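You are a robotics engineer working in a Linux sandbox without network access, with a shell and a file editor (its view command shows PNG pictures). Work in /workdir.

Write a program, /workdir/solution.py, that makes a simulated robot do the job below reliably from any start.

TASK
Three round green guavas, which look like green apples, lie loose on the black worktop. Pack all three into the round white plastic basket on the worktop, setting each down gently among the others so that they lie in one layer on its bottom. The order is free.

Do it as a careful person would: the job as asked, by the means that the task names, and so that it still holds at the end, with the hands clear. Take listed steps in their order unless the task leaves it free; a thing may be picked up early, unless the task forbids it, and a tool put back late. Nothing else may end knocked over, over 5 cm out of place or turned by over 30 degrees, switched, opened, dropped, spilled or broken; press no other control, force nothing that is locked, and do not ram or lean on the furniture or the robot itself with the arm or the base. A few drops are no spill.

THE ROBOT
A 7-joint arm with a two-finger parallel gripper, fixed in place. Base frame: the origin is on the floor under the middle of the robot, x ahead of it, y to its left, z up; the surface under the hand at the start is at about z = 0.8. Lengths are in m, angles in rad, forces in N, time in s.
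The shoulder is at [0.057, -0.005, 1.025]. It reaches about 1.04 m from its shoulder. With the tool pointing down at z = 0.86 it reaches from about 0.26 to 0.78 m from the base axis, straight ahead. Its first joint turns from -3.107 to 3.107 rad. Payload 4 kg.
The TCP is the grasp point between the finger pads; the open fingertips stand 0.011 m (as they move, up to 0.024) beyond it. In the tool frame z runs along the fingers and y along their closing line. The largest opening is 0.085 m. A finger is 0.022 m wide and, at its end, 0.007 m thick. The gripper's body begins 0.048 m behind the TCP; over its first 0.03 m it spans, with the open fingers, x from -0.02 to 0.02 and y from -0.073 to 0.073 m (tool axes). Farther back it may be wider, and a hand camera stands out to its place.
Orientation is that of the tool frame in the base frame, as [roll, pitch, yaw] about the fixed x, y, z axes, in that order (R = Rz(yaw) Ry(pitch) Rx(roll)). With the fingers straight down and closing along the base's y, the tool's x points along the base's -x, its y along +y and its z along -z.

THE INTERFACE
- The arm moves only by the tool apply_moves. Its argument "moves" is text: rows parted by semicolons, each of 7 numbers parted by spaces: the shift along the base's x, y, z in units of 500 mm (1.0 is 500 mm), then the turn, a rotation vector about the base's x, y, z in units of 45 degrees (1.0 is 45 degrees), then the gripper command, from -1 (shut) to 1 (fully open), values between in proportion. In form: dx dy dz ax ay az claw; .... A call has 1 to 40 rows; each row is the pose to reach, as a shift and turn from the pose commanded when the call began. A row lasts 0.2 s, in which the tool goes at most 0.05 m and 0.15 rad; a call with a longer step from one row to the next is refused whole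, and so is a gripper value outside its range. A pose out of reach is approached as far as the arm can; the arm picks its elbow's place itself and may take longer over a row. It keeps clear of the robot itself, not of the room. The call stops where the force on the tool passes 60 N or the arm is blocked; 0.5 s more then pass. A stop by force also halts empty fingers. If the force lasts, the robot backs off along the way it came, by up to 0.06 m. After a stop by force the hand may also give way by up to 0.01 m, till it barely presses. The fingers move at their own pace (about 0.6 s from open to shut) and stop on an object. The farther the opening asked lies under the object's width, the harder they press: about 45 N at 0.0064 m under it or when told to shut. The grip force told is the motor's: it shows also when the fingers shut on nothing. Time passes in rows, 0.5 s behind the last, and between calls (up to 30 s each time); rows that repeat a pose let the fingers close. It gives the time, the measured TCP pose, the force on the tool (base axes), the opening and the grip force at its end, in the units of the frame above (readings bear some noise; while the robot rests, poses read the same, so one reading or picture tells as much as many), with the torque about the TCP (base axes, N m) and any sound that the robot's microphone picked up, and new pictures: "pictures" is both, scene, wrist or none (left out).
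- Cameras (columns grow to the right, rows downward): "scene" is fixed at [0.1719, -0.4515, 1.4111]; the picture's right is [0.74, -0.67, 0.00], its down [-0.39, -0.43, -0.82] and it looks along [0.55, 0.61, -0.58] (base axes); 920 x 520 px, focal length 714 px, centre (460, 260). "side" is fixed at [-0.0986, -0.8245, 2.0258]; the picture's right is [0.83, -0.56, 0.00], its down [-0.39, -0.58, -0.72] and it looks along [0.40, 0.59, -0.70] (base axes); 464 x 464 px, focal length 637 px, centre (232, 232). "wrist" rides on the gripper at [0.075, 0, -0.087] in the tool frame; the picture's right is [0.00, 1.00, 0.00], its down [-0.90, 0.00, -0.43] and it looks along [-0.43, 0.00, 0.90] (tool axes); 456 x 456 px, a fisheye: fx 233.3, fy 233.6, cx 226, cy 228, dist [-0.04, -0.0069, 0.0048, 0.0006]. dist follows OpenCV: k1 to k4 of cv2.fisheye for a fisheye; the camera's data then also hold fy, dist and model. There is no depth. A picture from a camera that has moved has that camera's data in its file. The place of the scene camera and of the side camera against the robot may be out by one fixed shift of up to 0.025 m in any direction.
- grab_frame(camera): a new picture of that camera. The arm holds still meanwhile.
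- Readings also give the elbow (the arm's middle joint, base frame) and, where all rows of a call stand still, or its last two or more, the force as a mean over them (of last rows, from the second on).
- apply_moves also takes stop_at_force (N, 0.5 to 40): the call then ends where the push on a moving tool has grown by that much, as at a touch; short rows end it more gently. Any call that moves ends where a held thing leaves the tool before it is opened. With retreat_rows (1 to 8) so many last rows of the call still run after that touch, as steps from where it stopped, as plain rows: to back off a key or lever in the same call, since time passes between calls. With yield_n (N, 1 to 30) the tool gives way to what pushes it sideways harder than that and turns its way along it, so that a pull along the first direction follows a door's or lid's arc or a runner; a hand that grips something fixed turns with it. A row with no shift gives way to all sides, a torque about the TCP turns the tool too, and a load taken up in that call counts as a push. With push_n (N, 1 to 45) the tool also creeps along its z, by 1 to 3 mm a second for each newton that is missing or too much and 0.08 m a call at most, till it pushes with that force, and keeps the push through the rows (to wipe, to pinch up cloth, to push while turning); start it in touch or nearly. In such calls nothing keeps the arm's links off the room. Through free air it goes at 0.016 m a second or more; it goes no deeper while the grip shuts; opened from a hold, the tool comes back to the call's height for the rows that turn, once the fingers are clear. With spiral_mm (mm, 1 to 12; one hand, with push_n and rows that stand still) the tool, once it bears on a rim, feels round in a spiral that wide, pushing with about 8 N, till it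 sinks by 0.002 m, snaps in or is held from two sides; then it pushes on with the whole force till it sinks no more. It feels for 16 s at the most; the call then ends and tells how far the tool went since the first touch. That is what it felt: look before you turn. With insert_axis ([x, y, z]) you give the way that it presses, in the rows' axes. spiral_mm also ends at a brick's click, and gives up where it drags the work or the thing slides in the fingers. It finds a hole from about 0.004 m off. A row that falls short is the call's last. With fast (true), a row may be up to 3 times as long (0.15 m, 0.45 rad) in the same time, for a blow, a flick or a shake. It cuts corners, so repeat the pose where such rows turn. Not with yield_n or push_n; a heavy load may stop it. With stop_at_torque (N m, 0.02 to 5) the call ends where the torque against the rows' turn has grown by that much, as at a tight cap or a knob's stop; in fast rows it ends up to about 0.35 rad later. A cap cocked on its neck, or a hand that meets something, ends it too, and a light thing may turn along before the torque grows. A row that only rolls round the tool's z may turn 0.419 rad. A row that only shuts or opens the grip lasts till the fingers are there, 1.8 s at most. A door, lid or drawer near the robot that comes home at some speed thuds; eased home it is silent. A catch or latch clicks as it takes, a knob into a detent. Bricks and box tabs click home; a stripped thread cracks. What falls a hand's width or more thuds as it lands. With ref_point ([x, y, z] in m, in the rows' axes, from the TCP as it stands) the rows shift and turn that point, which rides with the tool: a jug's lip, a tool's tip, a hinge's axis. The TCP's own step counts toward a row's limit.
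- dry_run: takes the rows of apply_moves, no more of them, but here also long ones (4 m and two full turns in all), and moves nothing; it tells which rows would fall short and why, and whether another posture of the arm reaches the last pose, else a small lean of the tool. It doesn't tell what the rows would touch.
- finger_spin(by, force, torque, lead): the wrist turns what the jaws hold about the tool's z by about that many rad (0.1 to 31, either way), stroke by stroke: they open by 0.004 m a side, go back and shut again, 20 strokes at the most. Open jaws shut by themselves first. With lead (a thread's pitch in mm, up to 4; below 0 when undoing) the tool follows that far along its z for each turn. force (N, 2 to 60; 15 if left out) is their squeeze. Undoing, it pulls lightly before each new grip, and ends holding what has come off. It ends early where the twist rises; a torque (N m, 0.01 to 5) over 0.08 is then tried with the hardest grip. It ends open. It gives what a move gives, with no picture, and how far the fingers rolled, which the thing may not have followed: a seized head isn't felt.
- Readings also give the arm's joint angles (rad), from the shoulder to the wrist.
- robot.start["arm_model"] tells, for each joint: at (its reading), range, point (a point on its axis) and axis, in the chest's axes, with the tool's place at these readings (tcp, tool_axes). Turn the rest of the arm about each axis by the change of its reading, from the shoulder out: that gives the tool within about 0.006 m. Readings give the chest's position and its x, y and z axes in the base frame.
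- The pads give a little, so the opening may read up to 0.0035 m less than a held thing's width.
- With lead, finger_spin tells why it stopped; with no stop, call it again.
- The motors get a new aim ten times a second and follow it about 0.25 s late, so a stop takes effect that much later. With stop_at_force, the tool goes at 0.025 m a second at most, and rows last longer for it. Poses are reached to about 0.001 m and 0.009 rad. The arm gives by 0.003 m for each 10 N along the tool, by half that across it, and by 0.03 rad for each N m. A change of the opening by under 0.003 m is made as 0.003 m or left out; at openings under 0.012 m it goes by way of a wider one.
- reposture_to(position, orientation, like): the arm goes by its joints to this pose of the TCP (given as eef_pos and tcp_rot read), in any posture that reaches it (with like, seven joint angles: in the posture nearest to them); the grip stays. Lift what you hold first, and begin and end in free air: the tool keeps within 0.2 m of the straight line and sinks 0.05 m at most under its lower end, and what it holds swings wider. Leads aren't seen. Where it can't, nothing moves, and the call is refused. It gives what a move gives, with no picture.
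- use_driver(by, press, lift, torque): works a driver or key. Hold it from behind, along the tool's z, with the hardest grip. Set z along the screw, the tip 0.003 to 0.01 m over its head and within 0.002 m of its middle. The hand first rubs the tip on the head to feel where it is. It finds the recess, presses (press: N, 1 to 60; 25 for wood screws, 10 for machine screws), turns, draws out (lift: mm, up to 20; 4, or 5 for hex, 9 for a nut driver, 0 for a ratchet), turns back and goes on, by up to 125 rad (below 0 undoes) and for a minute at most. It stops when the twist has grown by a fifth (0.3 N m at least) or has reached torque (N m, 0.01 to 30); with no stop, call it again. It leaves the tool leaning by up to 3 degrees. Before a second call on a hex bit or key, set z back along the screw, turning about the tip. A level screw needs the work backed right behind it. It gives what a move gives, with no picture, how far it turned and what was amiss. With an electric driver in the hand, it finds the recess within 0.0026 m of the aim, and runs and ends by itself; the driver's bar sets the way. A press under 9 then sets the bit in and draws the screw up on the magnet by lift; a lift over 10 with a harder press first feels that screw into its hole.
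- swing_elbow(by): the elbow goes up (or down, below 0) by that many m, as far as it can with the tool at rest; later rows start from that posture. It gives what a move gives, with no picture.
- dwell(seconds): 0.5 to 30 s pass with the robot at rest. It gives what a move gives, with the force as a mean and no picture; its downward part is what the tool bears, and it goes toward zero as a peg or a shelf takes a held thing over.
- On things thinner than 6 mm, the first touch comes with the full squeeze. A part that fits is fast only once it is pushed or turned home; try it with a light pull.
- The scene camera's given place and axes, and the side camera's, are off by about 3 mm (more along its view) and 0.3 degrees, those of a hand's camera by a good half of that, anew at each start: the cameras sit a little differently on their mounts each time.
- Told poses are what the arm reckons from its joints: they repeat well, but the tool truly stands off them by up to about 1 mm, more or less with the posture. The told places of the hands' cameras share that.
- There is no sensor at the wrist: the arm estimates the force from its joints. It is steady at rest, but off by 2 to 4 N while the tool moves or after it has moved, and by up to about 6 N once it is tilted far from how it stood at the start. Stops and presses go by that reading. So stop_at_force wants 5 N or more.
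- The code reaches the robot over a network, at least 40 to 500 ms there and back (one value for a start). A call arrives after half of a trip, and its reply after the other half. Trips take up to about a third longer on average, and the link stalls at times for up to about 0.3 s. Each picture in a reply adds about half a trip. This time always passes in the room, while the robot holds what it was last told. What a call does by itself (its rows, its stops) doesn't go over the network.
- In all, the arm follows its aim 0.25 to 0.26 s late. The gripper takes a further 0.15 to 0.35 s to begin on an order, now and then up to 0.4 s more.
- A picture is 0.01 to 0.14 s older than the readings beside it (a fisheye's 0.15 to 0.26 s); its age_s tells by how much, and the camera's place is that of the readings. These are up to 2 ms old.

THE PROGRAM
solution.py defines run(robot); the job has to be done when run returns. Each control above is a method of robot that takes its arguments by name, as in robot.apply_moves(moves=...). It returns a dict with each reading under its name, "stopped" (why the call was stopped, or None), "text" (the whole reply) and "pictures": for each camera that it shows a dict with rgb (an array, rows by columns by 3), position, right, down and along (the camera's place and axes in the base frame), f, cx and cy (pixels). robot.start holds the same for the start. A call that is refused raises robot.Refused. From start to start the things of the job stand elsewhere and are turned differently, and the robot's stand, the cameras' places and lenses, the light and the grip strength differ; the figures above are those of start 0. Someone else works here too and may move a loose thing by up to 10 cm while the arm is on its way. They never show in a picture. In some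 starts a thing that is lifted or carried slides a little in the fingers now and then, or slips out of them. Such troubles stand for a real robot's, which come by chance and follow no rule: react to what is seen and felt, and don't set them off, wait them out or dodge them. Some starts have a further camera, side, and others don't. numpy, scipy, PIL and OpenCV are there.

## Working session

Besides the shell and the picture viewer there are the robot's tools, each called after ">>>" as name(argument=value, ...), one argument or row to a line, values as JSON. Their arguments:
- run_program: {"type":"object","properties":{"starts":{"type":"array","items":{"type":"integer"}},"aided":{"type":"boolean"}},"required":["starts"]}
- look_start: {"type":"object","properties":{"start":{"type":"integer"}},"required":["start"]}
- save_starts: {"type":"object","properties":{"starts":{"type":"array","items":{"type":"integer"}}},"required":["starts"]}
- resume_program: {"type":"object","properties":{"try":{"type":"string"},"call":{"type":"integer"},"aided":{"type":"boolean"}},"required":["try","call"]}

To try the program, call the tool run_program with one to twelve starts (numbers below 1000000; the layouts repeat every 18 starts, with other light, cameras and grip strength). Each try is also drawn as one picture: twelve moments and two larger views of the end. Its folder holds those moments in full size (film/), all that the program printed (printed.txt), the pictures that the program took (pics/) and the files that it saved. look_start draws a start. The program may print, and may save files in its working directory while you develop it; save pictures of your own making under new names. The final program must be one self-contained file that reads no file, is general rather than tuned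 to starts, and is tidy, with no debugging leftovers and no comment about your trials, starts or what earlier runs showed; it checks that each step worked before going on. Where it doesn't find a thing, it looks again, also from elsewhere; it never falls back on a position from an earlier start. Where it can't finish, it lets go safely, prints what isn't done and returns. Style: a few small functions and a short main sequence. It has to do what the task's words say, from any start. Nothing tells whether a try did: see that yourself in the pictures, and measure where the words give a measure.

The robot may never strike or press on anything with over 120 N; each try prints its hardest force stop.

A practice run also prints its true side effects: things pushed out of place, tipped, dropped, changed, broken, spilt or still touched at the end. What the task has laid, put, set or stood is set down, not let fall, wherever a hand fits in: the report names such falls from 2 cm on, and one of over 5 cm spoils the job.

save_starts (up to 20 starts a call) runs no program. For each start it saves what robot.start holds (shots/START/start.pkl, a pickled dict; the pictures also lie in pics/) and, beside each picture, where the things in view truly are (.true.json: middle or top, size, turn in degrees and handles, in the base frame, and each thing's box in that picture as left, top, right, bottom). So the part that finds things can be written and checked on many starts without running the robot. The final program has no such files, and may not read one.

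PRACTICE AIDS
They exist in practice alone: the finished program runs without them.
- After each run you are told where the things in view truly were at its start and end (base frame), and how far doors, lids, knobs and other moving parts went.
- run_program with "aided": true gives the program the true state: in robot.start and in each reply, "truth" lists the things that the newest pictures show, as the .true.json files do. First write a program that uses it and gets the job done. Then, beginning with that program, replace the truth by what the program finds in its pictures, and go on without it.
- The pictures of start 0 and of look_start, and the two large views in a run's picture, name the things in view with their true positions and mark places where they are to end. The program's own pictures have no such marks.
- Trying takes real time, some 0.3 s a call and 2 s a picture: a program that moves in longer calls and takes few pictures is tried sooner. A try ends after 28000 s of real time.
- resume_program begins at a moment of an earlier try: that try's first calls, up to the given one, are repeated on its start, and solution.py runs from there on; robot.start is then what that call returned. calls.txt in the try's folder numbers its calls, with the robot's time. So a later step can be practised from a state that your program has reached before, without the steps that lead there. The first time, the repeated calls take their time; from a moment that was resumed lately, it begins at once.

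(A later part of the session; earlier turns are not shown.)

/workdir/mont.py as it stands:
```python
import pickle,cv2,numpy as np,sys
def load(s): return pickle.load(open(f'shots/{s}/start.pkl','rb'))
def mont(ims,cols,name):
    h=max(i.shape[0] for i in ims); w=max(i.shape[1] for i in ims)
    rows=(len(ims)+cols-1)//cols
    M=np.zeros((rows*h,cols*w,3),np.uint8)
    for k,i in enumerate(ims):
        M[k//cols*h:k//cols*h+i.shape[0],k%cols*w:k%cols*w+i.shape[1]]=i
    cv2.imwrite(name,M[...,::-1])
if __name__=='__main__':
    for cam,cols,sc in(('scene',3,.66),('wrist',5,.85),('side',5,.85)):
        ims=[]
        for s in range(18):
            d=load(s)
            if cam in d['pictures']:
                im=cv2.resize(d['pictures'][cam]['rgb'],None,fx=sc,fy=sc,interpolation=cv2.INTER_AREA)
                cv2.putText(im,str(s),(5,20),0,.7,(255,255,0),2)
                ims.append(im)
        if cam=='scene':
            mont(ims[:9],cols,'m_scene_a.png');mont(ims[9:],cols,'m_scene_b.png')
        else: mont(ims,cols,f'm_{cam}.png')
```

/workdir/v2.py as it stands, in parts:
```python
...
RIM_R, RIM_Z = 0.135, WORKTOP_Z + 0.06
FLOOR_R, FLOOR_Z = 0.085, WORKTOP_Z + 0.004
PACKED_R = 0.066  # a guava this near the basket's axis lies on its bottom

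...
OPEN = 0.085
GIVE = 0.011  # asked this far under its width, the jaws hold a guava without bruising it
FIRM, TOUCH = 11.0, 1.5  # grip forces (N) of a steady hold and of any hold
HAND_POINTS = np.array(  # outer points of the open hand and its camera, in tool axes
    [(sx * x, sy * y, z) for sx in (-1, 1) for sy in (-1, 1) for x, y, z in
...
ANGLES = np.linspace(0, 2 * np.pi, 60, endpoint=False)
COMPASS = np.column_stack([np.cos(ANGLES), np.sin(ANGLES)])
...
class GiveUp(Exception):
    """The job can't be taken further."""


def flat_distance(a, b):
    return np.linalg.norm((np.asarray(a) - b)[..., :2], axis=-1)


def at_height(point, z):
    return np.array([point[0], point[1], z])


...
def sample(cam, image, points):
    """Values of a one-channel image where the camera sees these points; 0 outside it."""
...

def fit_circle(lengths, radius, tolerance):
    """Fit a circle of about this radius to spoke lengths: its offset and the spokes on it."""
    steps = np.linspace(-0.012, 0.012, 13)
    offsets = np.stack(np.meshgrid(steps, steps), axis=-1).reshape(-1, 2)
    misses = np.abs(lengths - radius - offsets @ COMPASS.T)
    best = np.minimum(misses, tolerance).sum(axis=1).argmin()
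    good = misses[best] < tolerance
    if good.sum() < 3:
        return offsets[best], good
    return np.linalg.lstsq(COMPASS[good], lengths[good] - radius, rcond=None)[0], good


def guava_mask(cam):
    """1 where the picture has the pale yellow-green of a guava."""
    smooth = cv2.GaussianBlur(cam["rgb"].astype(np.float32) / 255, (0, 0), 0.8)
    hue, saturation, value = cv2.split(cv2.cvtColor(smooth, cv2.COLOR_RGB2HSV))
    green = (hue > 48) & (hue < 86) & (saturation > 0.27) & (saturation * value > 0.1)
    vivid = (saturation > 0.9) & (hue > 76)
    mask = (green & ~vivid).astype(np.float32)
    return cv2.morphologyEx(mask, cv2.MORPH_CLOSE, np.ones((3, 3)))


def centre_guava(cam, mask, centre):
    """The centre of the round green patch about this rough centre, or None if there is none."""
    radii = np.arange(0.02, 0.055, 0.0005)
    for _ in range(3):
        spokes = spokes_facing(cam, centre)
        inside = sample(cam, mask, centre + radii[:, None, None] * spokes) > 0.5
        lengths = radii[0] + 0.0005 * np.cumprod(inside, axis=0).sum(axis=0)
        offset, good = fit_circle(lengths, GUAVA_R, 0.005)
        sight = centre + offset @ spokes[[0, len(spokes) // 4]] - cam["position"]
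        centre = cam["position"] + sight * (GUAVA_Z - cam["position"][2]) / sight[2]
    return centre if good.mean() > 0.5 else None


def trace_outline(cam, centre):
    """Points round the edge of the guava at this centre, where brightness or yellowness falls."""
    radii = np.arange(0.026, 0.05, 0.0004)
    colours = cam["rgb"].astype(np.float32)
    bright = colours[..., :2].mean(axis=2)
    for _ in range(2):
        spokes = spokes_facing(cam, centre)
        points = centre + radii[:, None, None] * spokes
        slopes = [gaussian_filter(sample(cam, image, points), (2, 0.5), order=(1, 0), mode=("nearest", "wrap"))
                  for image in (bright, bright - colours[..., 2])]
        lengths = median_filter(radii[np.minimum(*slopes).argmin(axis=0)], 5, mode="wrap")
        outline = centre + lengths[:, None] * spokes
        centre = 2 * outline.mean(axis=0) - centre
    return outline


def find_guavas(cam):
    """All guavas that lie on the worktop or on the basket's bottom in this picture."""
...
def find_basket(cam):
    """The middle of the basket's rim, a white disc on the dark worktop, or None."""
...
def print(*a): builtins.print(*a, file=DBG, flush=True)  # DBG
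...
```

View /workdir/t.png

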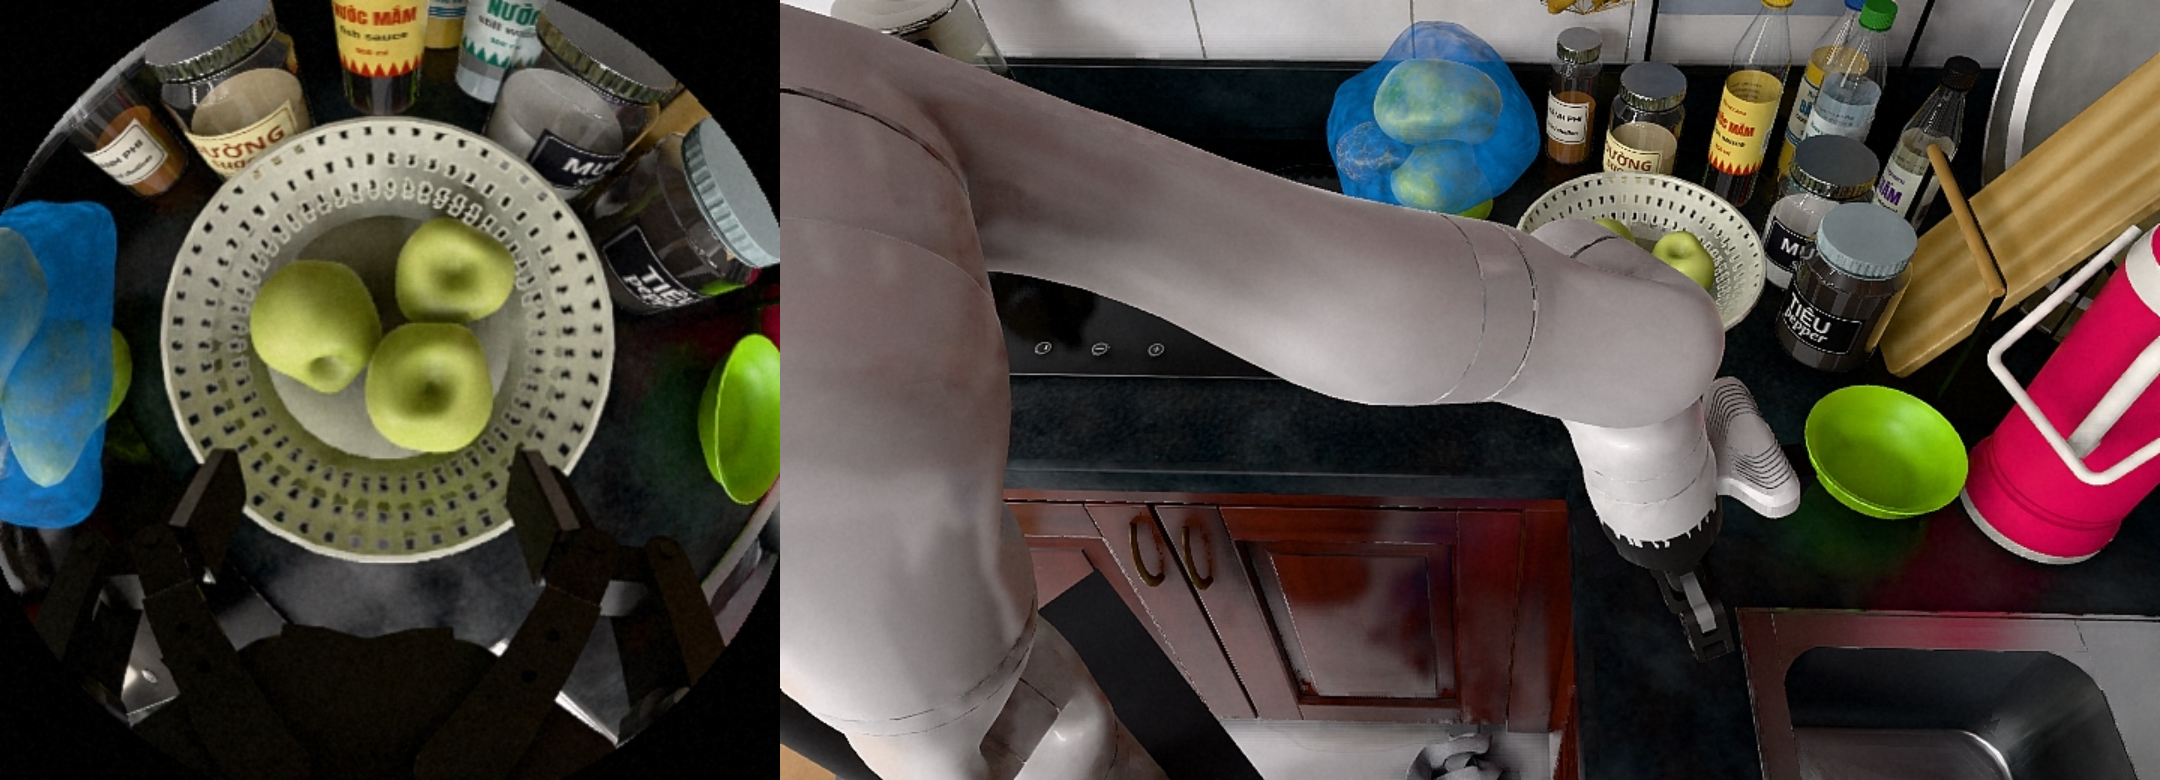

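```bash
cd /workdir && cat > t_in.py <<'E'
import pickle,glob,cv2,numpy as np,sys,io
import v2
from mont import mont
v2.print=lambda *a:None
ims=[]
for d in sorted(glob.glob('runs/013_*')):
    L=pickle.load(open(d+'/log.pkl','rb'))
    cams=[(s,c) for s,c in L if 'dist' in c and abs(s['eef_pos'][2]-0.955)<0.002 and s['width']>0.08 and s['eef_pos'][0]>0.62]
    s,c=cams[-1]
    m=v2.guava_mask(c)
    ims+= [c['rgb'][40:360,70:390], (m[40:360,70:390,None]*np.ones(3)*255).astype(np.uint8)]
    hsv=cv2.cvtColor(cv2.GaussianBlur(c['rgb'].astype(np.float32)/255,(0,0),.8),cv2.COLOR_RGB2HSV)
    ims.append((hsv[40:360,70:390,1:2]*np.ones(3)*255).astype(np.uint8))
    print(d,len(v2.find_guavas(c)))
mont(ims,6,'t.png')
E
python t_in.py
```

```text
runs/013_start0 3
runs/013_start21 3
runs/013_start22 3
runs/013_start23 2
runs/013_start3 3
runs/013_start7 3
```

View /workdir/t.png

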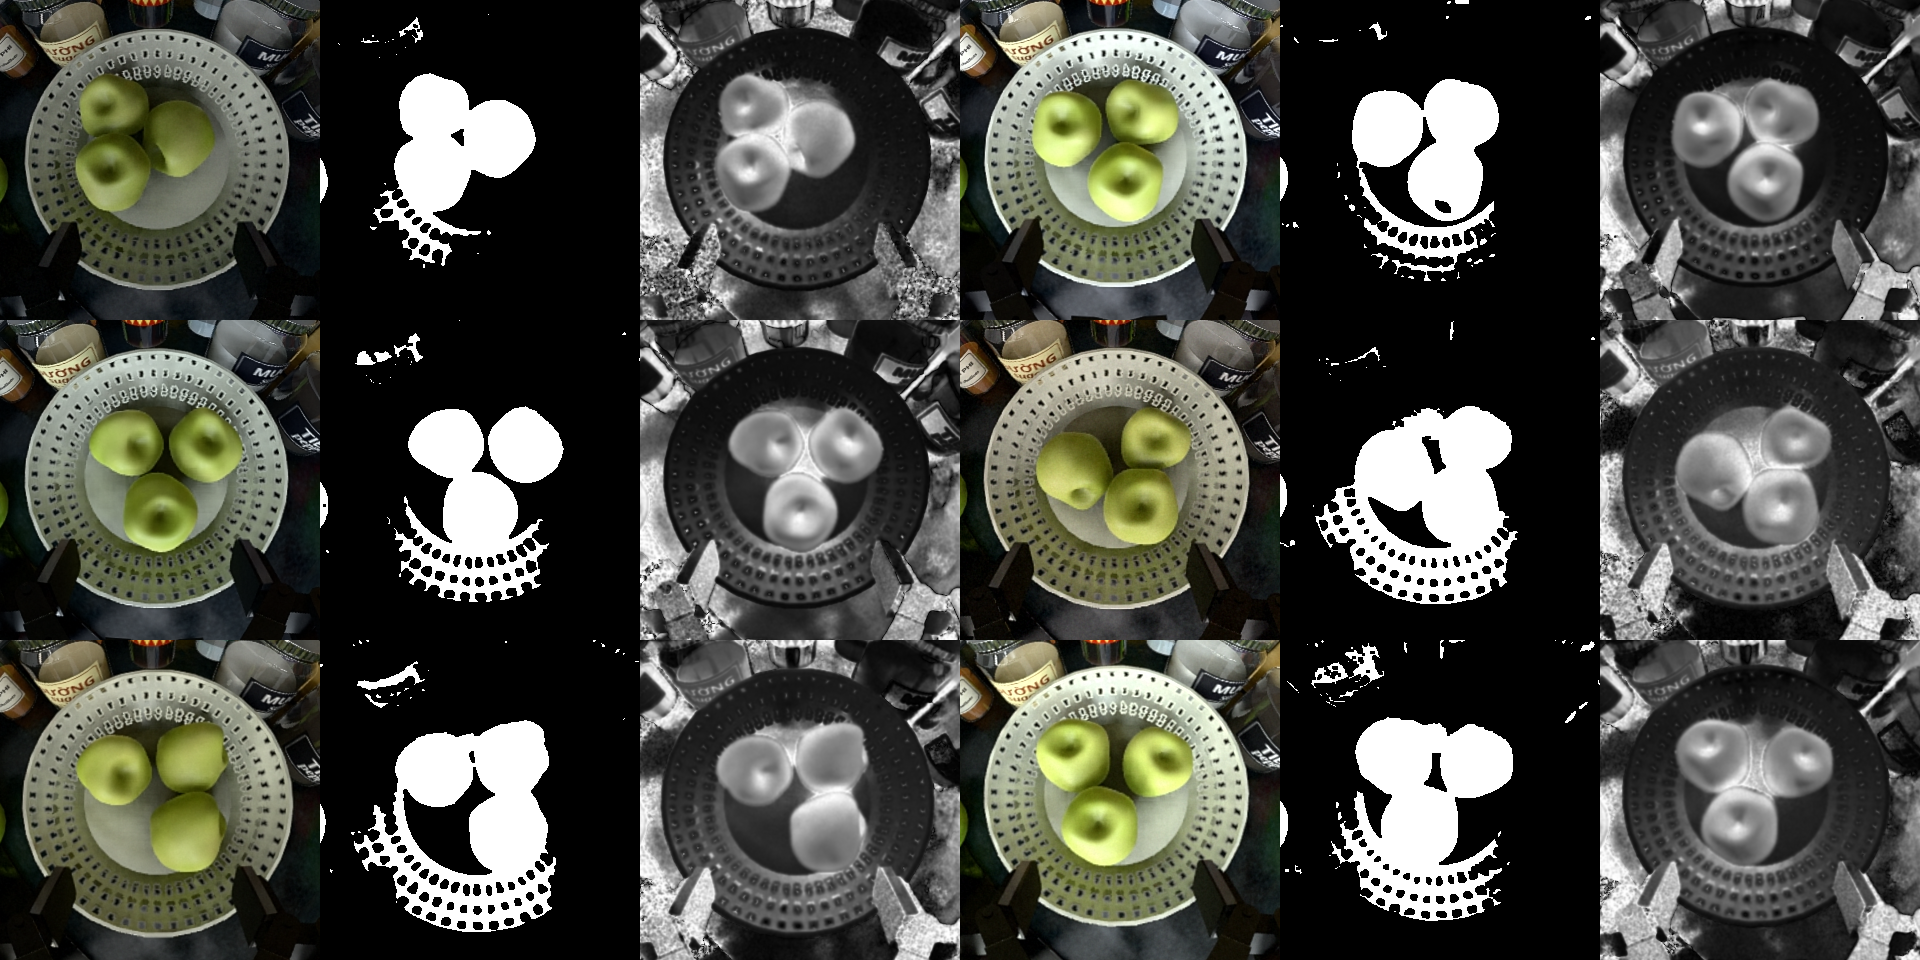

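```bash
cd /workdir && cat > t_in.py <<'E'
import pickle,glob,cv2,numpy as np,sys,io
import v2
from mont import mont
v2.print=lambda *a:None
ims=[]
for d in sorted(glob.glob('runs/013_*')):
    L=pickle.load(open(d+'/log.pkl','rb'))
    cams=[(s,c) for s,c in L if 'dist' in c and abs(s['eef_pos'][2]-0.955)<0.002 and s['width']>0.08 and s['eef_pos'][0]>0.62]
    s,c=cams[-1]
    m=v2.guava_mask(c)
    f=cv2.GaussianBlur(c['rgb'].astype(np.float32),(0,0),.8)
    y=f[...,:2].mean(2)-f[...,2]
    top=np.percentile(y[m>0],90)
    g=lambda a:(np.clip(a[40:360,70:390,None],0,1)*np.ones(3)*255).astype(np.uint8)
    ims+= [c['rgb'][40:360,70:390], g(y/top), g((y>0.55*top)*m)]
    print(d,top)
mont(ims,6,'t.png')
E
python t_in.py
```

```text
runs/013_start0 69.33205
runs/013_start21 101.30179
runs/013_start22 86.71874
runs/013_start23 90.86473
runs/013_start3 89.14943
runs/013_start7 108.31938
```

View /workdir/t.png

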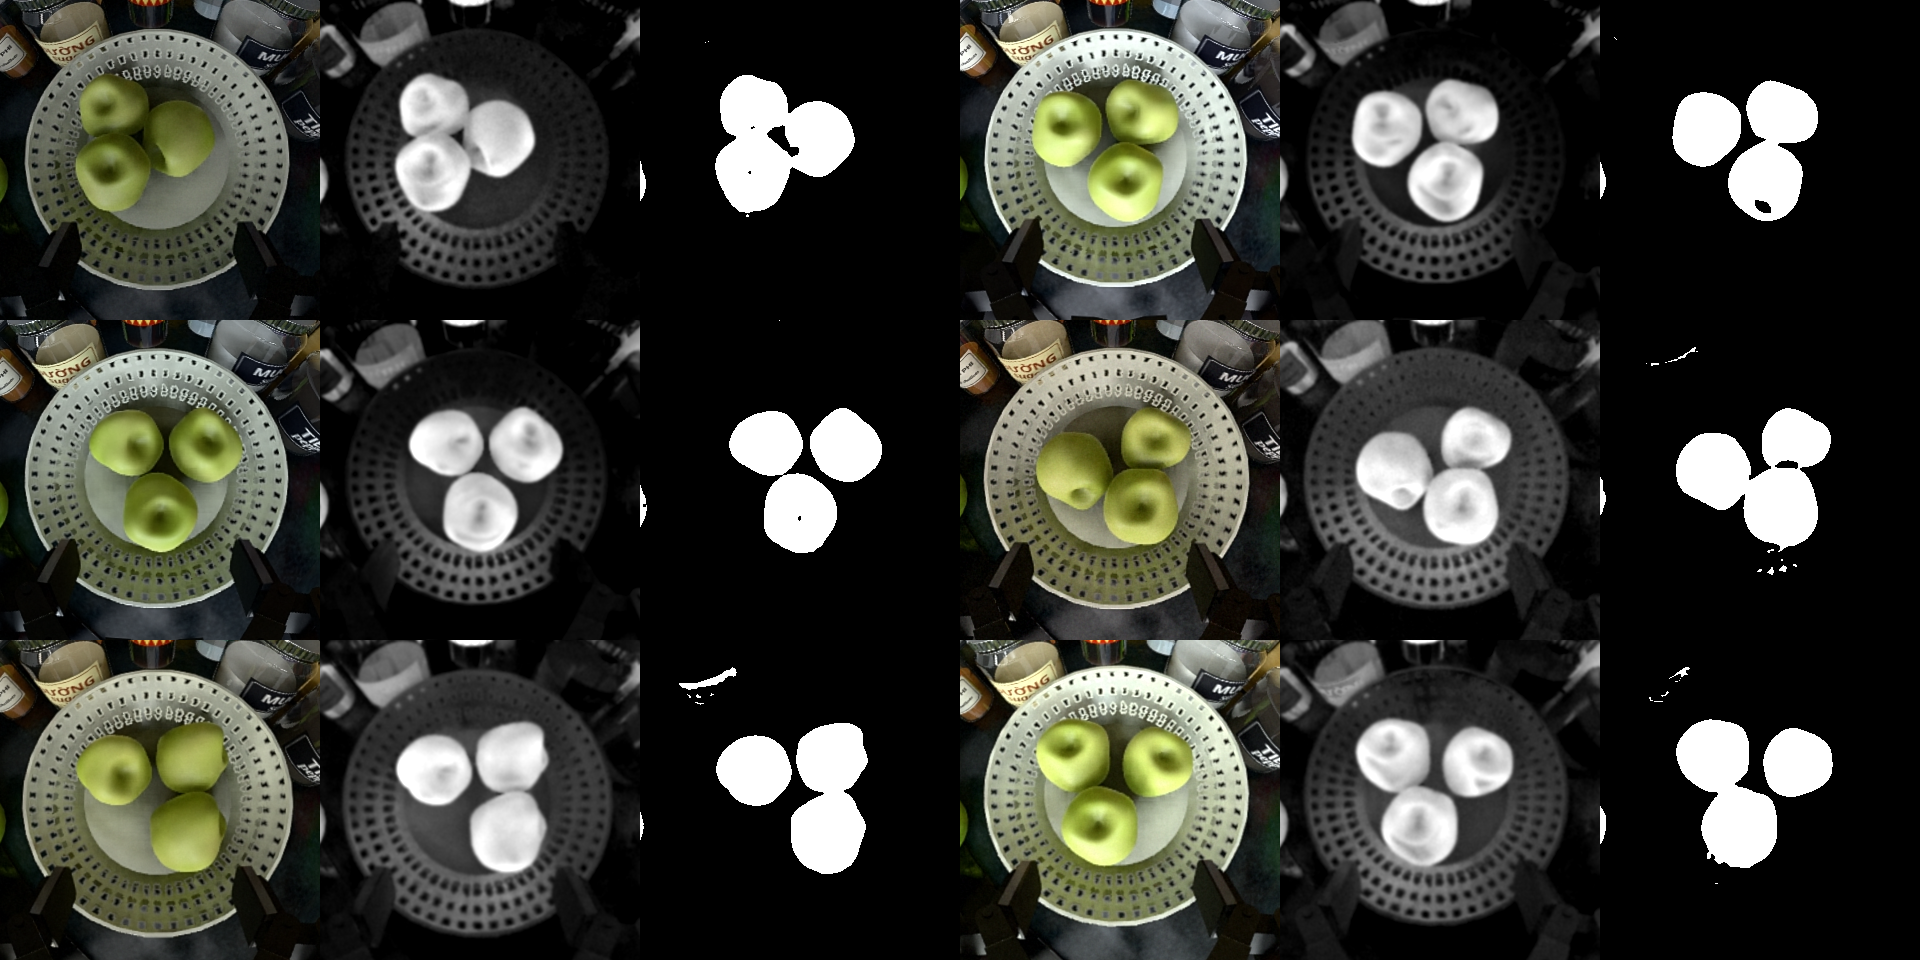

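```bash
cd /workdir && ls runs/013_start3 runs/013_start3/film shots/3 shots/3/pics; cat runs/013_start3/printed.txt | tail -5; python - <<'E'
import json,glob
for f in glob.glob('shots/3/pics/*scene*.true.json'):
    print(json.dumps(json.load(open(f)))[:3000])
E
```

```text
runs/013_start3:
calls.txt
dbg.txt
film
film.png
log.pkl
pics
printed.txt
solution.py

runs/013_start3/film:
00_0s.png
01_20s.png
02_40s.png
03_58s.png
04_78s.png
05_97s.png
06_122s.png
07_143s.png
08_172s.png
09_204s.png
10_242s.png
11_276s.png

shots/3:
pics
start.pkl

shots/3/pics:
000_scene.json
000_scene.png
000_scene.true.json
000_side.json
000_side.png
000_side.true.json
000_wrist.json
000_wrist.png
000_wrist.true.json
{"time_s": 0.0, "things": [{"name": "guava", "centre": [0.561, -0.162, 0.835], "size": [0.078, 0.076, 0.074], "yaw": -93.0, "tilt": 5, "foot_top_z": [0.794, 0.877], "box": [682, 377, 753, 452]}, {"name": "guava basket", "top": [0.771, 0.071, 0.804], "size": [0.133, 0.133], "yaw": -135.0}, {"name": "guava", "centre": [0.526, 0.023, 0.833], "size": [0.074, 0.072, 0.07], "yaw": -110.0, "tilt": 19, "foot_top_z": [0.782, 0.883], "box": [571, 281, 628, 340]}, {"name": "guava", "centre": [0.28, 0.318, 0.835], "size": [0.078, 0.076, 0.074], "yaw": -148.0, "tilt": 5, "foot_top_z": [0.794, 0.877], "box": [315, 192, 367, 252]}, {"name": "hob plus key", "centre": [0.336, 0.357, 0.806], "handles": [[0.336, 0.357, 0.807]], "moves": "slides", "axis": [0.0, 0.0, -1.0], "now": -0.0, "shut_open": [0.0, 0.002], "box": [366, 208, 377, 216]}, {"name": "hob power key", "centre": [0.293, 0.4, 0.806], "handles": [[0.293, 0.4, 0.807]], "moves": "slides", "axis": [0.0, 0.0, -1.0], "now": -0.0, "shut_open": [0.0, 0.002]}, {"name": "hob minus key", "centre": [0.251, 0.442, 0.806], "handles": [[0.251, 0.442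, 0.807]], "moves": "slides", "axis": [0.0, 0.0, -1.0], "now": -0.0, "shut_open": [0.0, 0.002], "box": [296, 191, 308, 198]}, {"name": "second ring key", "centre": [0.421, 0.272, 0.806], "handles": [[0.421, 0.272, 0.807]], "moves": "slides", "axis": [0.0, 0.0, -1.0], "now": -0.0, "shut_open": [0.0, 0.002], "box": [439, 226, 451, 235]}, {"name": "first ring key", "centre": [0.166, 0.527, 0.806], "handles": [[0.166, 0.527, 0.807]], "moves": "slides", "axis": [0.0, 0.0, -1.0], "now": -0.0, "shut_open": [0.0, 0.002], "box": [231, 175, 243, 182]}, {"name": "kettle switch", "centre": [0.32, 0.638, 0.844], "handles": [[0.319, 0.633, 0.848]], "moves": "turns", "axis": [0.99, -0.12, 0.0], "pivot": [0.325, 0.677, 0.844], "now": 0.0, "shut_open": [0.0, 14.0], "box": [301, 94, 318, 110]}, {"name": "glass kettle", "centre": [0.329, 0.715, 0.929], "size": [0.232, 0.164, 0.215], "yaw": -97.0, "tilt": 0, "foot_top_z": [0.822, 1.037], "handles": [[0.318, 0.619, 0.957]], "box": [244, 0, 319, 107]}, {"name": "bag of greens", "centre": [0.724, 0.345, 0.893], "corners": [[0.735, 0.21, 0.925], [0.839, 0.381, 0.871], [0.682, 0.475, 0.884], [0.599, 0.307, 0.855]], "top_z": 0.995, "box": [527, 34, 683, 183]}, {"name": "kettle base", "centre": [0.334, 0.748, 0.817], "size": [0.179, 0.179, 0.023], "yaw": -97.0, "tilt": 0, "foot_top_z": [0.806, 0.829], "box": [253, 75, 352, 118]}]}
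```

```bash
cd /workdir && cat > t_b.py <<'E'
import pickle,glob,cv2,numpy as np,sys,io,json,re
import v2
from v2 import *
import builtins; print=builtins.print
v2.print=lambda *a:None
def truth(s):
    for f in glob.glob(f'shots/{s}/pics/*.true.json'):
        for t in json.load(open(f))['things']:
            if t['name']=='guava basket': return np.array(t['top'])
import matplotlib; matplotlib.use('Agg'); import matplotlib.pyplot as plt
fig,ax=plt.subplots(3,2,figsize=(18,12))
for a,d in zip(ax.ravel(),sorted(glob.glob('runs/013_*'))):
    s=int(d.split('start')[1]); T=truth(s)
    L=pickle.load(open(d+'/log.pkl','rb'))
    cams=[(st,c) for st,c in L if 'dist' in c and abs(st['eef_pos'][2]-0.955)<0.002 and st['eef_pos'][0]>0.58]
    print(d,T)
    for st,cam in cams:
        b=find_basket(cam)
        print('   ',st['width'],None if b is None else np.round((b-T)[:2]*1000,1))
        white = cv2.morphologyEx(cam["rgb"].min(axis=2), cv2.MORPH_CLOSE, np.ones((7, 7)))
        white = np.log1p(white.astype(np.float32) / 20)
        spokes = COMPASS @ np.eye(2, 3)
        radii = np.arange(RIM_R - 0.02, RIM_R + 0.02, 0.001)
        profile = sample(cam, white, at_height(T,RIM_Z) + radii[:, None, None] * spokes)
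        fall = profile[:-4] - profile[4:]
        lengths = np.where(fall.max(axis=0) > 0.25, radii[fall.argmax(axis=0) + 2], np.nan)
        a.plot(np.degrees(ANGLES),lengths,'.-' if st['width']>.08 else 'x',lw=.5)
    a.set_title(d); a.grid()
plt.tight_layout();plt.savefig('t.png',dpi=80)
E
python t_b.py
```

```text
Traceback (most recent call last):
  File "/workdir/t_b.py", line 10, in <module>
    import matplotlib; matplotlib.use('Agg'); import matplotlib.pyplot as plt
    ^^^^^^^^^^^^^^^^^
ModuleNotFoundError: No module named 'matplotlib'
```

View /workdir/t.png

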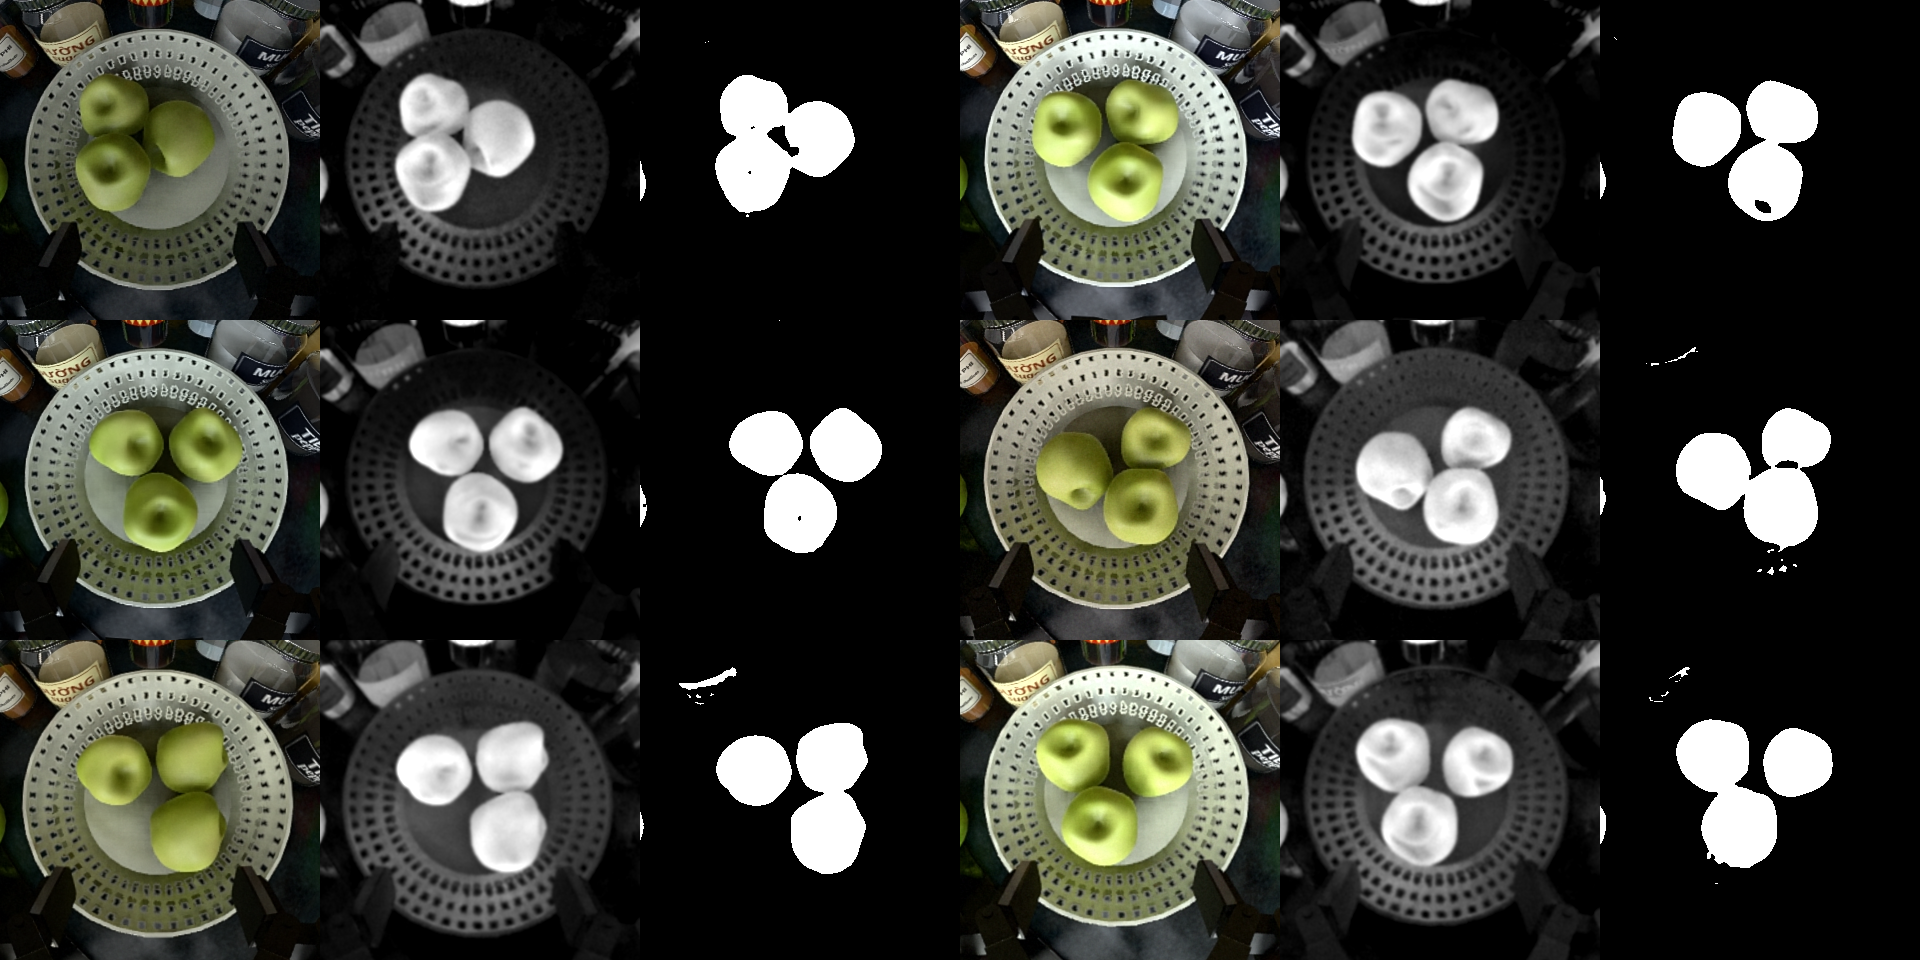

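```bash
cd /workdir && cat > t_b.py <<'E'
import pickle,glob,cv2,numpy as np,sys,io,json,re
import v2
from v2 import *
from mont import mont
import builtins; print=builtins.print
v2.print=lambda *a:None
def truth(s):
    for f in glob.glob(f'shots/{s}/pics/*.true.json'):
        for t in json.load(open(f))['things']:
            if t['name']=='guava basket': return np.array(t['top'])
ims=[]
for d in sorted(glob.glob('runs/013_*')):
    s=int(d.split('start')[1]); T=truth(s)
    L=pickle.load(open(d+'/log.pkl','rb'))
    cams=[(st,c) for st,c in L if 'dist' in c and abs(st['eef_pos'][2]-0.955)<0.002 and st['eef_pos'][0]>0.58]
    im=np.full((250,620,3),255,np.uint8)
    for r in np.arange(.12,.151,.005): cv2.line(im,(0,int((.155-r)*6000)),(620,int((.155-r)*6000)),(200,200,200)); cv2.putText(im,'%.3f'%r,(0,int((.155-r)*6000)),0,.35,(0,0,0))
    out=[]
    for st,cam in cams:
        b=find_basket(cam)
        out.append(None if b is None else np.round((b-T)[:2]*1000).astype(int).tolist())
        white = cv2.morphologyEx(cam["rgb"].min(axis=2), cv2.MORPH_CLOSE, np.ones((7, 7)))
        white = np.log1p(white.astype(np.float32) / 20)
        spokes = COMPASS @ np.eye(2, 3)
        radii = np.arange(RIM_R - 0.02, RIM_R + 0.02, 0.001)
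        profile = sample(cam, white, at_height(T,RIM_Z) + radii[:, None, None] * spokes)
        fall = profile[:-4] - profile[4:]
        lengths = np.where(fall.max(axis=0) > 0.25, radii[fall.argmax(axis=0) + 2], np.nan)
        for k,l in enumerate(lengths):
            if l==l: cv2.circle(im,(20+k*10+(2 if st['width']<.08 else 0),int((.155-l)*6000)),2,(0,0,255) if st['width']>.08 else (255,0,0),-1)
    cv2.putText(im,d,(300,15),0,.5,(0,0,0))
    ims.append(im);print(d,T,out)
mont(ims,2,'t.png')
E
python t_b.py
```

```text
runs/013_start0 [0.841 0.071 0.804] [[1, 0], [2, 0], [1, 0], [2, 0], [1, 0], [1, 0], [1, 0]]
runs/013_start21 [0.771 0.071 0.804] [[2, 0], [1, -1], [2, 0], [1, -1], [2, -1], [2, 0], [2, 0]]
runs/013_start22 [0.735 0.035 0.804] [[3, 2], [3, 2], [2, 2], [2, 2], [3, 2], [3, 2], [2, 2]]
runs/013_start23 [0.771 0.071 0.804] [[-1, 3], [-2, 3], [-1, 3], [-1, 3], [-1, 3], [-1, 3], [-1, 3]]
runs/013_start3 [0.771 0.071 0.804] [[-5, 2], [2, 6], [-4, 4], [1, 6], [-4, 4], [4, 6], [-4, 4], [3, -2], [-5, 4], [4, 6], [-4, 4]]
runs/013_start7 [0.735 0.035 0.804] [[0, 0], [0, 0], [0, 0], [0, 0], [0, 0], [0, 0], [0, 0]]
```

View /workdir/t.png

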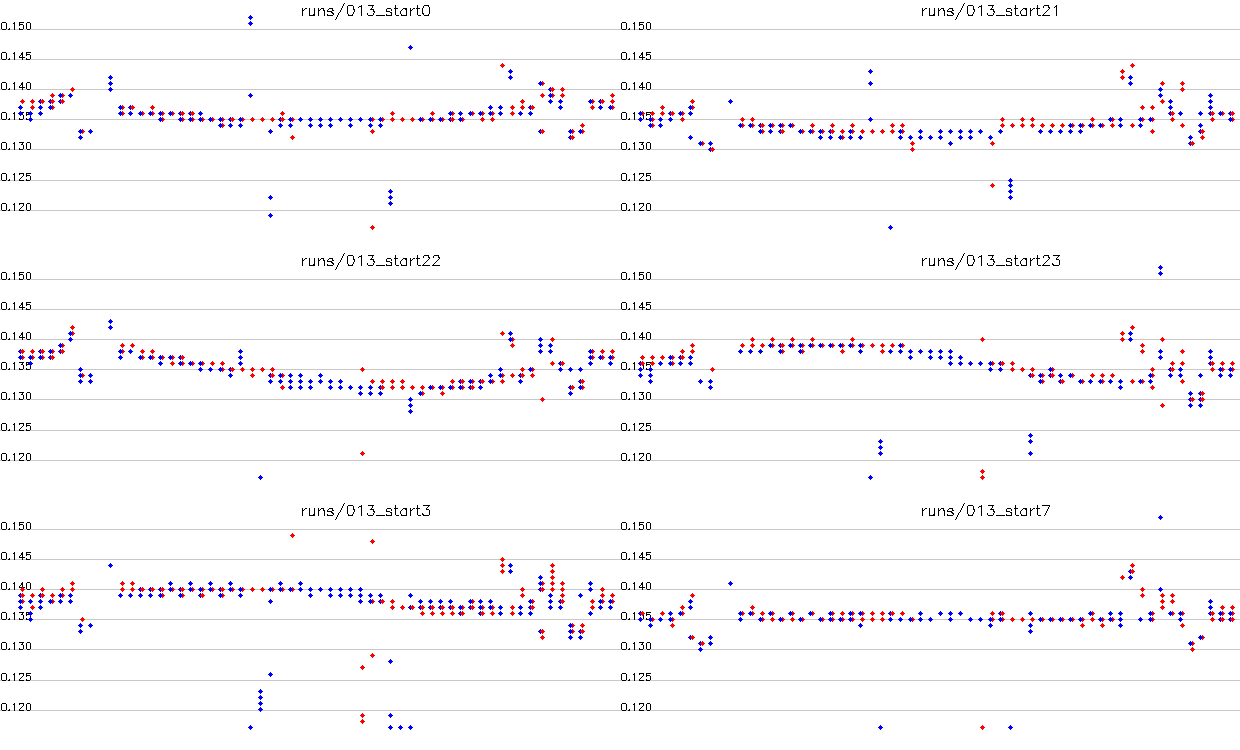

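```bash
cd /workdir && cp v2.py v3.py && python - <<'E'
s=open('v3.py').read()
def rep(a,b):
    global s
    assert s.count(a)==1,(s.count(a),a)
    s=s.replace(a,b)
def between(a,b,new):
    global s
    i=s.index(a); j=s.index(b,i)
    s=s[:i]+new+s[j:]
rep("GIVE = 0.011 ","GIVE = 0.0095 ")
rep("FIRM, TOUCH = 11.0, 1.5  # grip forces (N) of a steady hold and of any hold\n",
    "GRIP, SLACK, TOUCH = 11.5, 8.0, 1.5  # grip forces (N): aimed at, too light, barely there\nSTIFFNESS = 1600  # N of grip for each m that the jaws close on a guava\n")
rep("PACKED_R = 0.066","SLOT_R = 0.047  # three guavas this far from the basket's axis lie side by side\nPACKED_R = 0.066")
rep('''    """The job can't be taken further."""
''','''    """The job can't be taken further."""


class Miss(Exception):
    """This attempt at a guava failed; another may succeed."""
''')
between("def fit_circle","def centre_guava",'''def fit_circle(lengths, radius, tolerance):
    """Fit a circle of about this radius to spoke lengths: its offset and the spokes on it."""
    steps, radii = np.linspace(-0.012, 0.012, 13), radius * np.linspace(0.96, 1.04, 9)
    circles = np.stack(np.meshgrid(steps, steps, radii), axis=-1).reshape(-1, 3)
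    misses = np.abs(lengths - circles[:, 2:] - circles[:, :2] @ COMPASS.T)
    best = np.minimum(misses, tolerance).sum(axis=1).argmin()
    good = misses[best] < tolerance
    if good.sum() < 3:
        return circles[best, :2], good
    return np.linalg.lstsq(COMPASS[good], lengths[good] - circles[best, 2], rcond=None)[0], good


def yellowness(colours):
    return colours[..., :2].mean(axis=2) - colours[..., 2]


def guava_mask(cam):
    """1 where the picture has the pale yellow-green of a guava, but not its glow on things near it."""
    smooth = cv2.GaussianBlur(cam["rgb"].astype(np.float32) / 255, (0, 0), 0.8)
    hue, saturation, value = cv2.split(cv2.cvtColor(smooth, cv2.COLOR_RGB2HSV))
    green = (hue > 48) & (hue < 86) & (saturation > 0.27) & (saturation * value > 0.1)
    vivid = (saturation > 0.9) & (hue > 76)
    yellow = yellowness(smooth) * (green & ~vivid)
    mask = yellow > 0.55 * cv2.dilate(yellow, np.ones((35, 35)))
    return cv2.morphologyEx(mask.astype(np.float32), cv2.MORPH_CLOSE, np.ones((3, 3)))


''')
rep("for image in (bright, bright - colours[..., 2])]","for image in (bright, yellowness(colours))]")
open('v3.py','w').write(s)
E
cat > t_cmp.py <<'E'
import pickle,glob,cv2,numpy as np,sys,json
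import v2,v3
v2.print=v3.print=lambda *a:None
from multiprocessing import Pool
def truth(s):
    for f in glob.glob(f'shots/{s}/pics/*.true.json'):
        for t in json.load(open(f))['things']:
            if t['name']=='guava basket': return np.array(t['top'])
def job(d):
    s=int(d.split('start')[1]); T=truth(s)
    L=pickle.load(open(d+'/log.pkl','rb')); out=[d]; errs=[]
    for k,(st,cam) in enumerate(L):
        a,b=v2.find_guavas(cam),v3.find_guavas(cam)
        lost=[g for g in a if all(v2.flat_distance(g,h)>.006 for h in b)]
        new=[g for g in b if all(v2.flat_distance(g,h)>.006 for h in a)]
        if lost or new: out.append(f"  {k} {st['eef_pos']} w{st['width']} lost {np.round(lost,3)[...,:2].tolist()} new {np.round(new,3)[...,:2].tolist()}")
        if st['eef_pos'][0]>0.58 and st['eef_pos'][2]>.92:
            B=v3.find_basket(cam); errs.append(None if B is None else tuple(np.round((B-T)[:2]*1000).astype(int).tolist()))
    out.append(str(errs))
    return '\n'.join(out)
if __name__=='__main__':
    with Pool(6) as p:
        for o in p.map(job,sorted(glob.glob('runs/013_*'))): print(o)
E
nproc; time python t_cmp.py
```

```text
2
runs/013_start0
  19 [0.5517, -0.1559, 0.9241] w0.0853 lost [[0.462, 0.201]] new [[0.461, 0.208]]
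  20 [0.5719, -0.1888, 0.9236] w0.0853 lost [[0.463, 0.2]] new [[0.461, 0.207]]
  26 [0.5201, -0.0395, 0.9697] w0.0853 lost [[0.464, 0.205]] new [[0.462, 0.199]]
[(1, 0), None, (2, 0), (0, 0), (1, 0), None, None, None, None, (2, 0), (1, -1), (1, 0), (2, 0), (1, 0), (2, 0)]
runs/013_start21
  4 [0.4684, 0.0198, 0.925] w0.0851 lost [[0.283, 0.318]] new []
  8 [0.4124, 0.0205, 0.925] w0.0851 lost [[0.288, 0.307]] new [[0.282, 0.314]]
  9 [0.4319, -0.0132, 0.9255] w0.0851 lost [[0.287, 0.308]] new []
[(1, -1), (1, 0), (1, -3), (2, 0), (1, -1), (1, -2), (1, -1), (1, 0), (1, -1), (1, 0)]
runs/013_start22
  4 [0.3864, 0.0528, 0.9247] w0.0851 lost [[0.525, -0.185]] new []
  26 [0.7537, -0.0104, 0.9247] w0.0648 lost [] new [[0.739, -0.057], [0.78, -0.076]]
[(3, 2), (3, 2), (0, 4), (2, 2), (2, 2), (1, 3), (3, 2), (3, 2), (2, 2), (2, 2)]
runs/013_start23
  4 [0.4482, 0.02, 0.9244] w0.0851 lost [[0.517, -0.199]] new [[0.516, -0.207]]
  7 [0.4144, 0.0538, 0.9235] w0.0851 lost [[0.516, -0.199]] new []
  11 [0.5077, 0.0244, 0.8988] w0.0851 lost [[0.416, 0.157]] new [[0.411, 0.177]]
  24 [0.4108, 0.1707, 0.8996] w0.0851 lost [[0.803, 0.03]] new [[0.813, 0.024]]
  39 [0.7002, 0.0667, 0.9552] w0.0851 lost [] new [[0.735, 0.045]]
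  43 [0.4501, -0.2202, 0.9492] w0.0851 lost [[0.829, 0.054]] new []
[(-1, 3), (-1, 3), (2, 2), (-1, 3), (0, 3), (-5, 0), (-1, 3), (-1, 3), (-3, 2), (-1, 3)]
runs/013_start3
  4 [0.462, 0.0222, 0.9248] w0.0852 lost [] new [[0.273, 0.361]]
  7 [0.4307, 0.0557, 0.9247] w0.0852 lost [[0.273, 0.338]] new [[0.264, 0.347]]
  8 [0.4116, 0.0222, 0.9242] w0.0852 lost [[0.273, 0.338]] new [[0.276, 0.326]]
  9 [0.4302, -0.0116, 0.9252] w0.0852 lost [[0.27, 0.342]] new [[0.277, 0.325]]
  38 [0.6373, 0.0605, 0.9547] w0.0653 lost [[0.794, 0.02]] new [[0.795, 0.014]]
  41 [0.7342, 0.0084, 0.9246] w0.0852 lost [] new [[0.733, 0.072]]
  42 [0.7791, 0.0209, 0.9243] w0.0852 lost [[0.792, 0.011]] new [[0.793, 0.017], [0.728, 0.069]]
  43 [0.7353, 0.019, 0.9254] w0.0852 lost [] new [[0.734, 0.072]]
  44 [0.7785, 0.0109, 0.9251] w0.0852 lost [] new [[0.728, 0.07]]
  45 [0.7584, 0.0434, 0.9254] w0.0852 lost [] new [[0.733, 0.07]]
  47 [0.7019, 0.0116, 0.9253] w0.0852 lost [] new [[0.736, 0.072]]
  48 [0.7208, -0.0214, 0.9257] w0.0852 lost [] new [[0.734, 0.074]]
  50 [0.783, 0.015, 0.898] w0.0852 lost [] new [[0.739, 0.09]]
  54 [0.7642, 0.0377, 0.9236] w0.0852 lost [] new [[0.742, 0.039]]
  55 [0.8175, 0.0379, 0.9248] w0.0852 lost [] new [[0.738, 0.04]]
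  58 [0.7418, 0.0386, 0.9235] w0.0852 lost [[0.824, 0.039]] new [[0.818, 0.044], [0.742, 0.04]]
  59 [0.7603, 0.0048, 0.9236] w0.0852 lost [[0.823, 0.039]] new [[0.818, 0.045]]
  60 [0.7987, 0.0062, 0.9229] w0.0852 lost [] new [[0.741, 0.039]]
  61 [0.8037, 0.0405, 0.897] w0.0852 lost [] new [[0.743, 0.038], [1.04, 0.149]]
[(-1, 1), (0, 1), (-4, -6), (-1, 1), (0, 2), (-1, 4), (-1, 1), (0, 1), (-2, 1), (-1, 1), (-2, 3), (-3, 4), (-1, 4), (-3, 4), (-3, 3), (-1, 3), (0, 4), (-1, 5), (-2, 5), (0, 2), (-4, 3), (-1, 2), (-3, 3), (-6, 2), (-4, 1), (-3, 2), (-2, 3), (-4, 5), (-5, 4), (1, 1), (-3, 4), (-1, 1)]
runs/013_start7
  14 [0.52, -0.0399, 0.9695] w0.0852 lost [[0.773, 0.084]] new [[0.767, 0.081]]
  26 [0.5197, -0.0396, 0.9703] w0.0852 lost [[0.773, 0.084]] new [[0.767, 0.081]]
[(0, 0), (0, 0), (-1, 1), (0, 0), (0, 0), (-1, 0), (0, 0), (0, 0), (0, 0), (0, 0)]
real	0m9.235s
user	0m15.355s
sys	0m1.394s
```

```bash
cd /workdir && cat > t_v.py <<'E'
import pickle,sys,numpy as np,cv2
import v2,v3
from mont import mont
ims=[]
for a in sys.argv[1:]:
    d,k=a.split(':'); st,c=pickle.load(open(f'runs/{d}/log.pkl','rb'))[int(k)]
    o=c['rgb'].copy(); m2=v2.guava_mask(c)>0; m3=v3.guava_mask(c)>0
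    o[m2&~m3]=(255,0,0); o[m3]=(o[m3]*.5+(0,0,127)).astype(np.uint8)
    ims+=[c['rgb'],o]
mont(ims,4,'t.png')
E
python t_v.py 013_start21:4 013_start22:4 013_start22:26 013_start3:7 013_start23:11 013_start3:61
```

```text
(no output)
```

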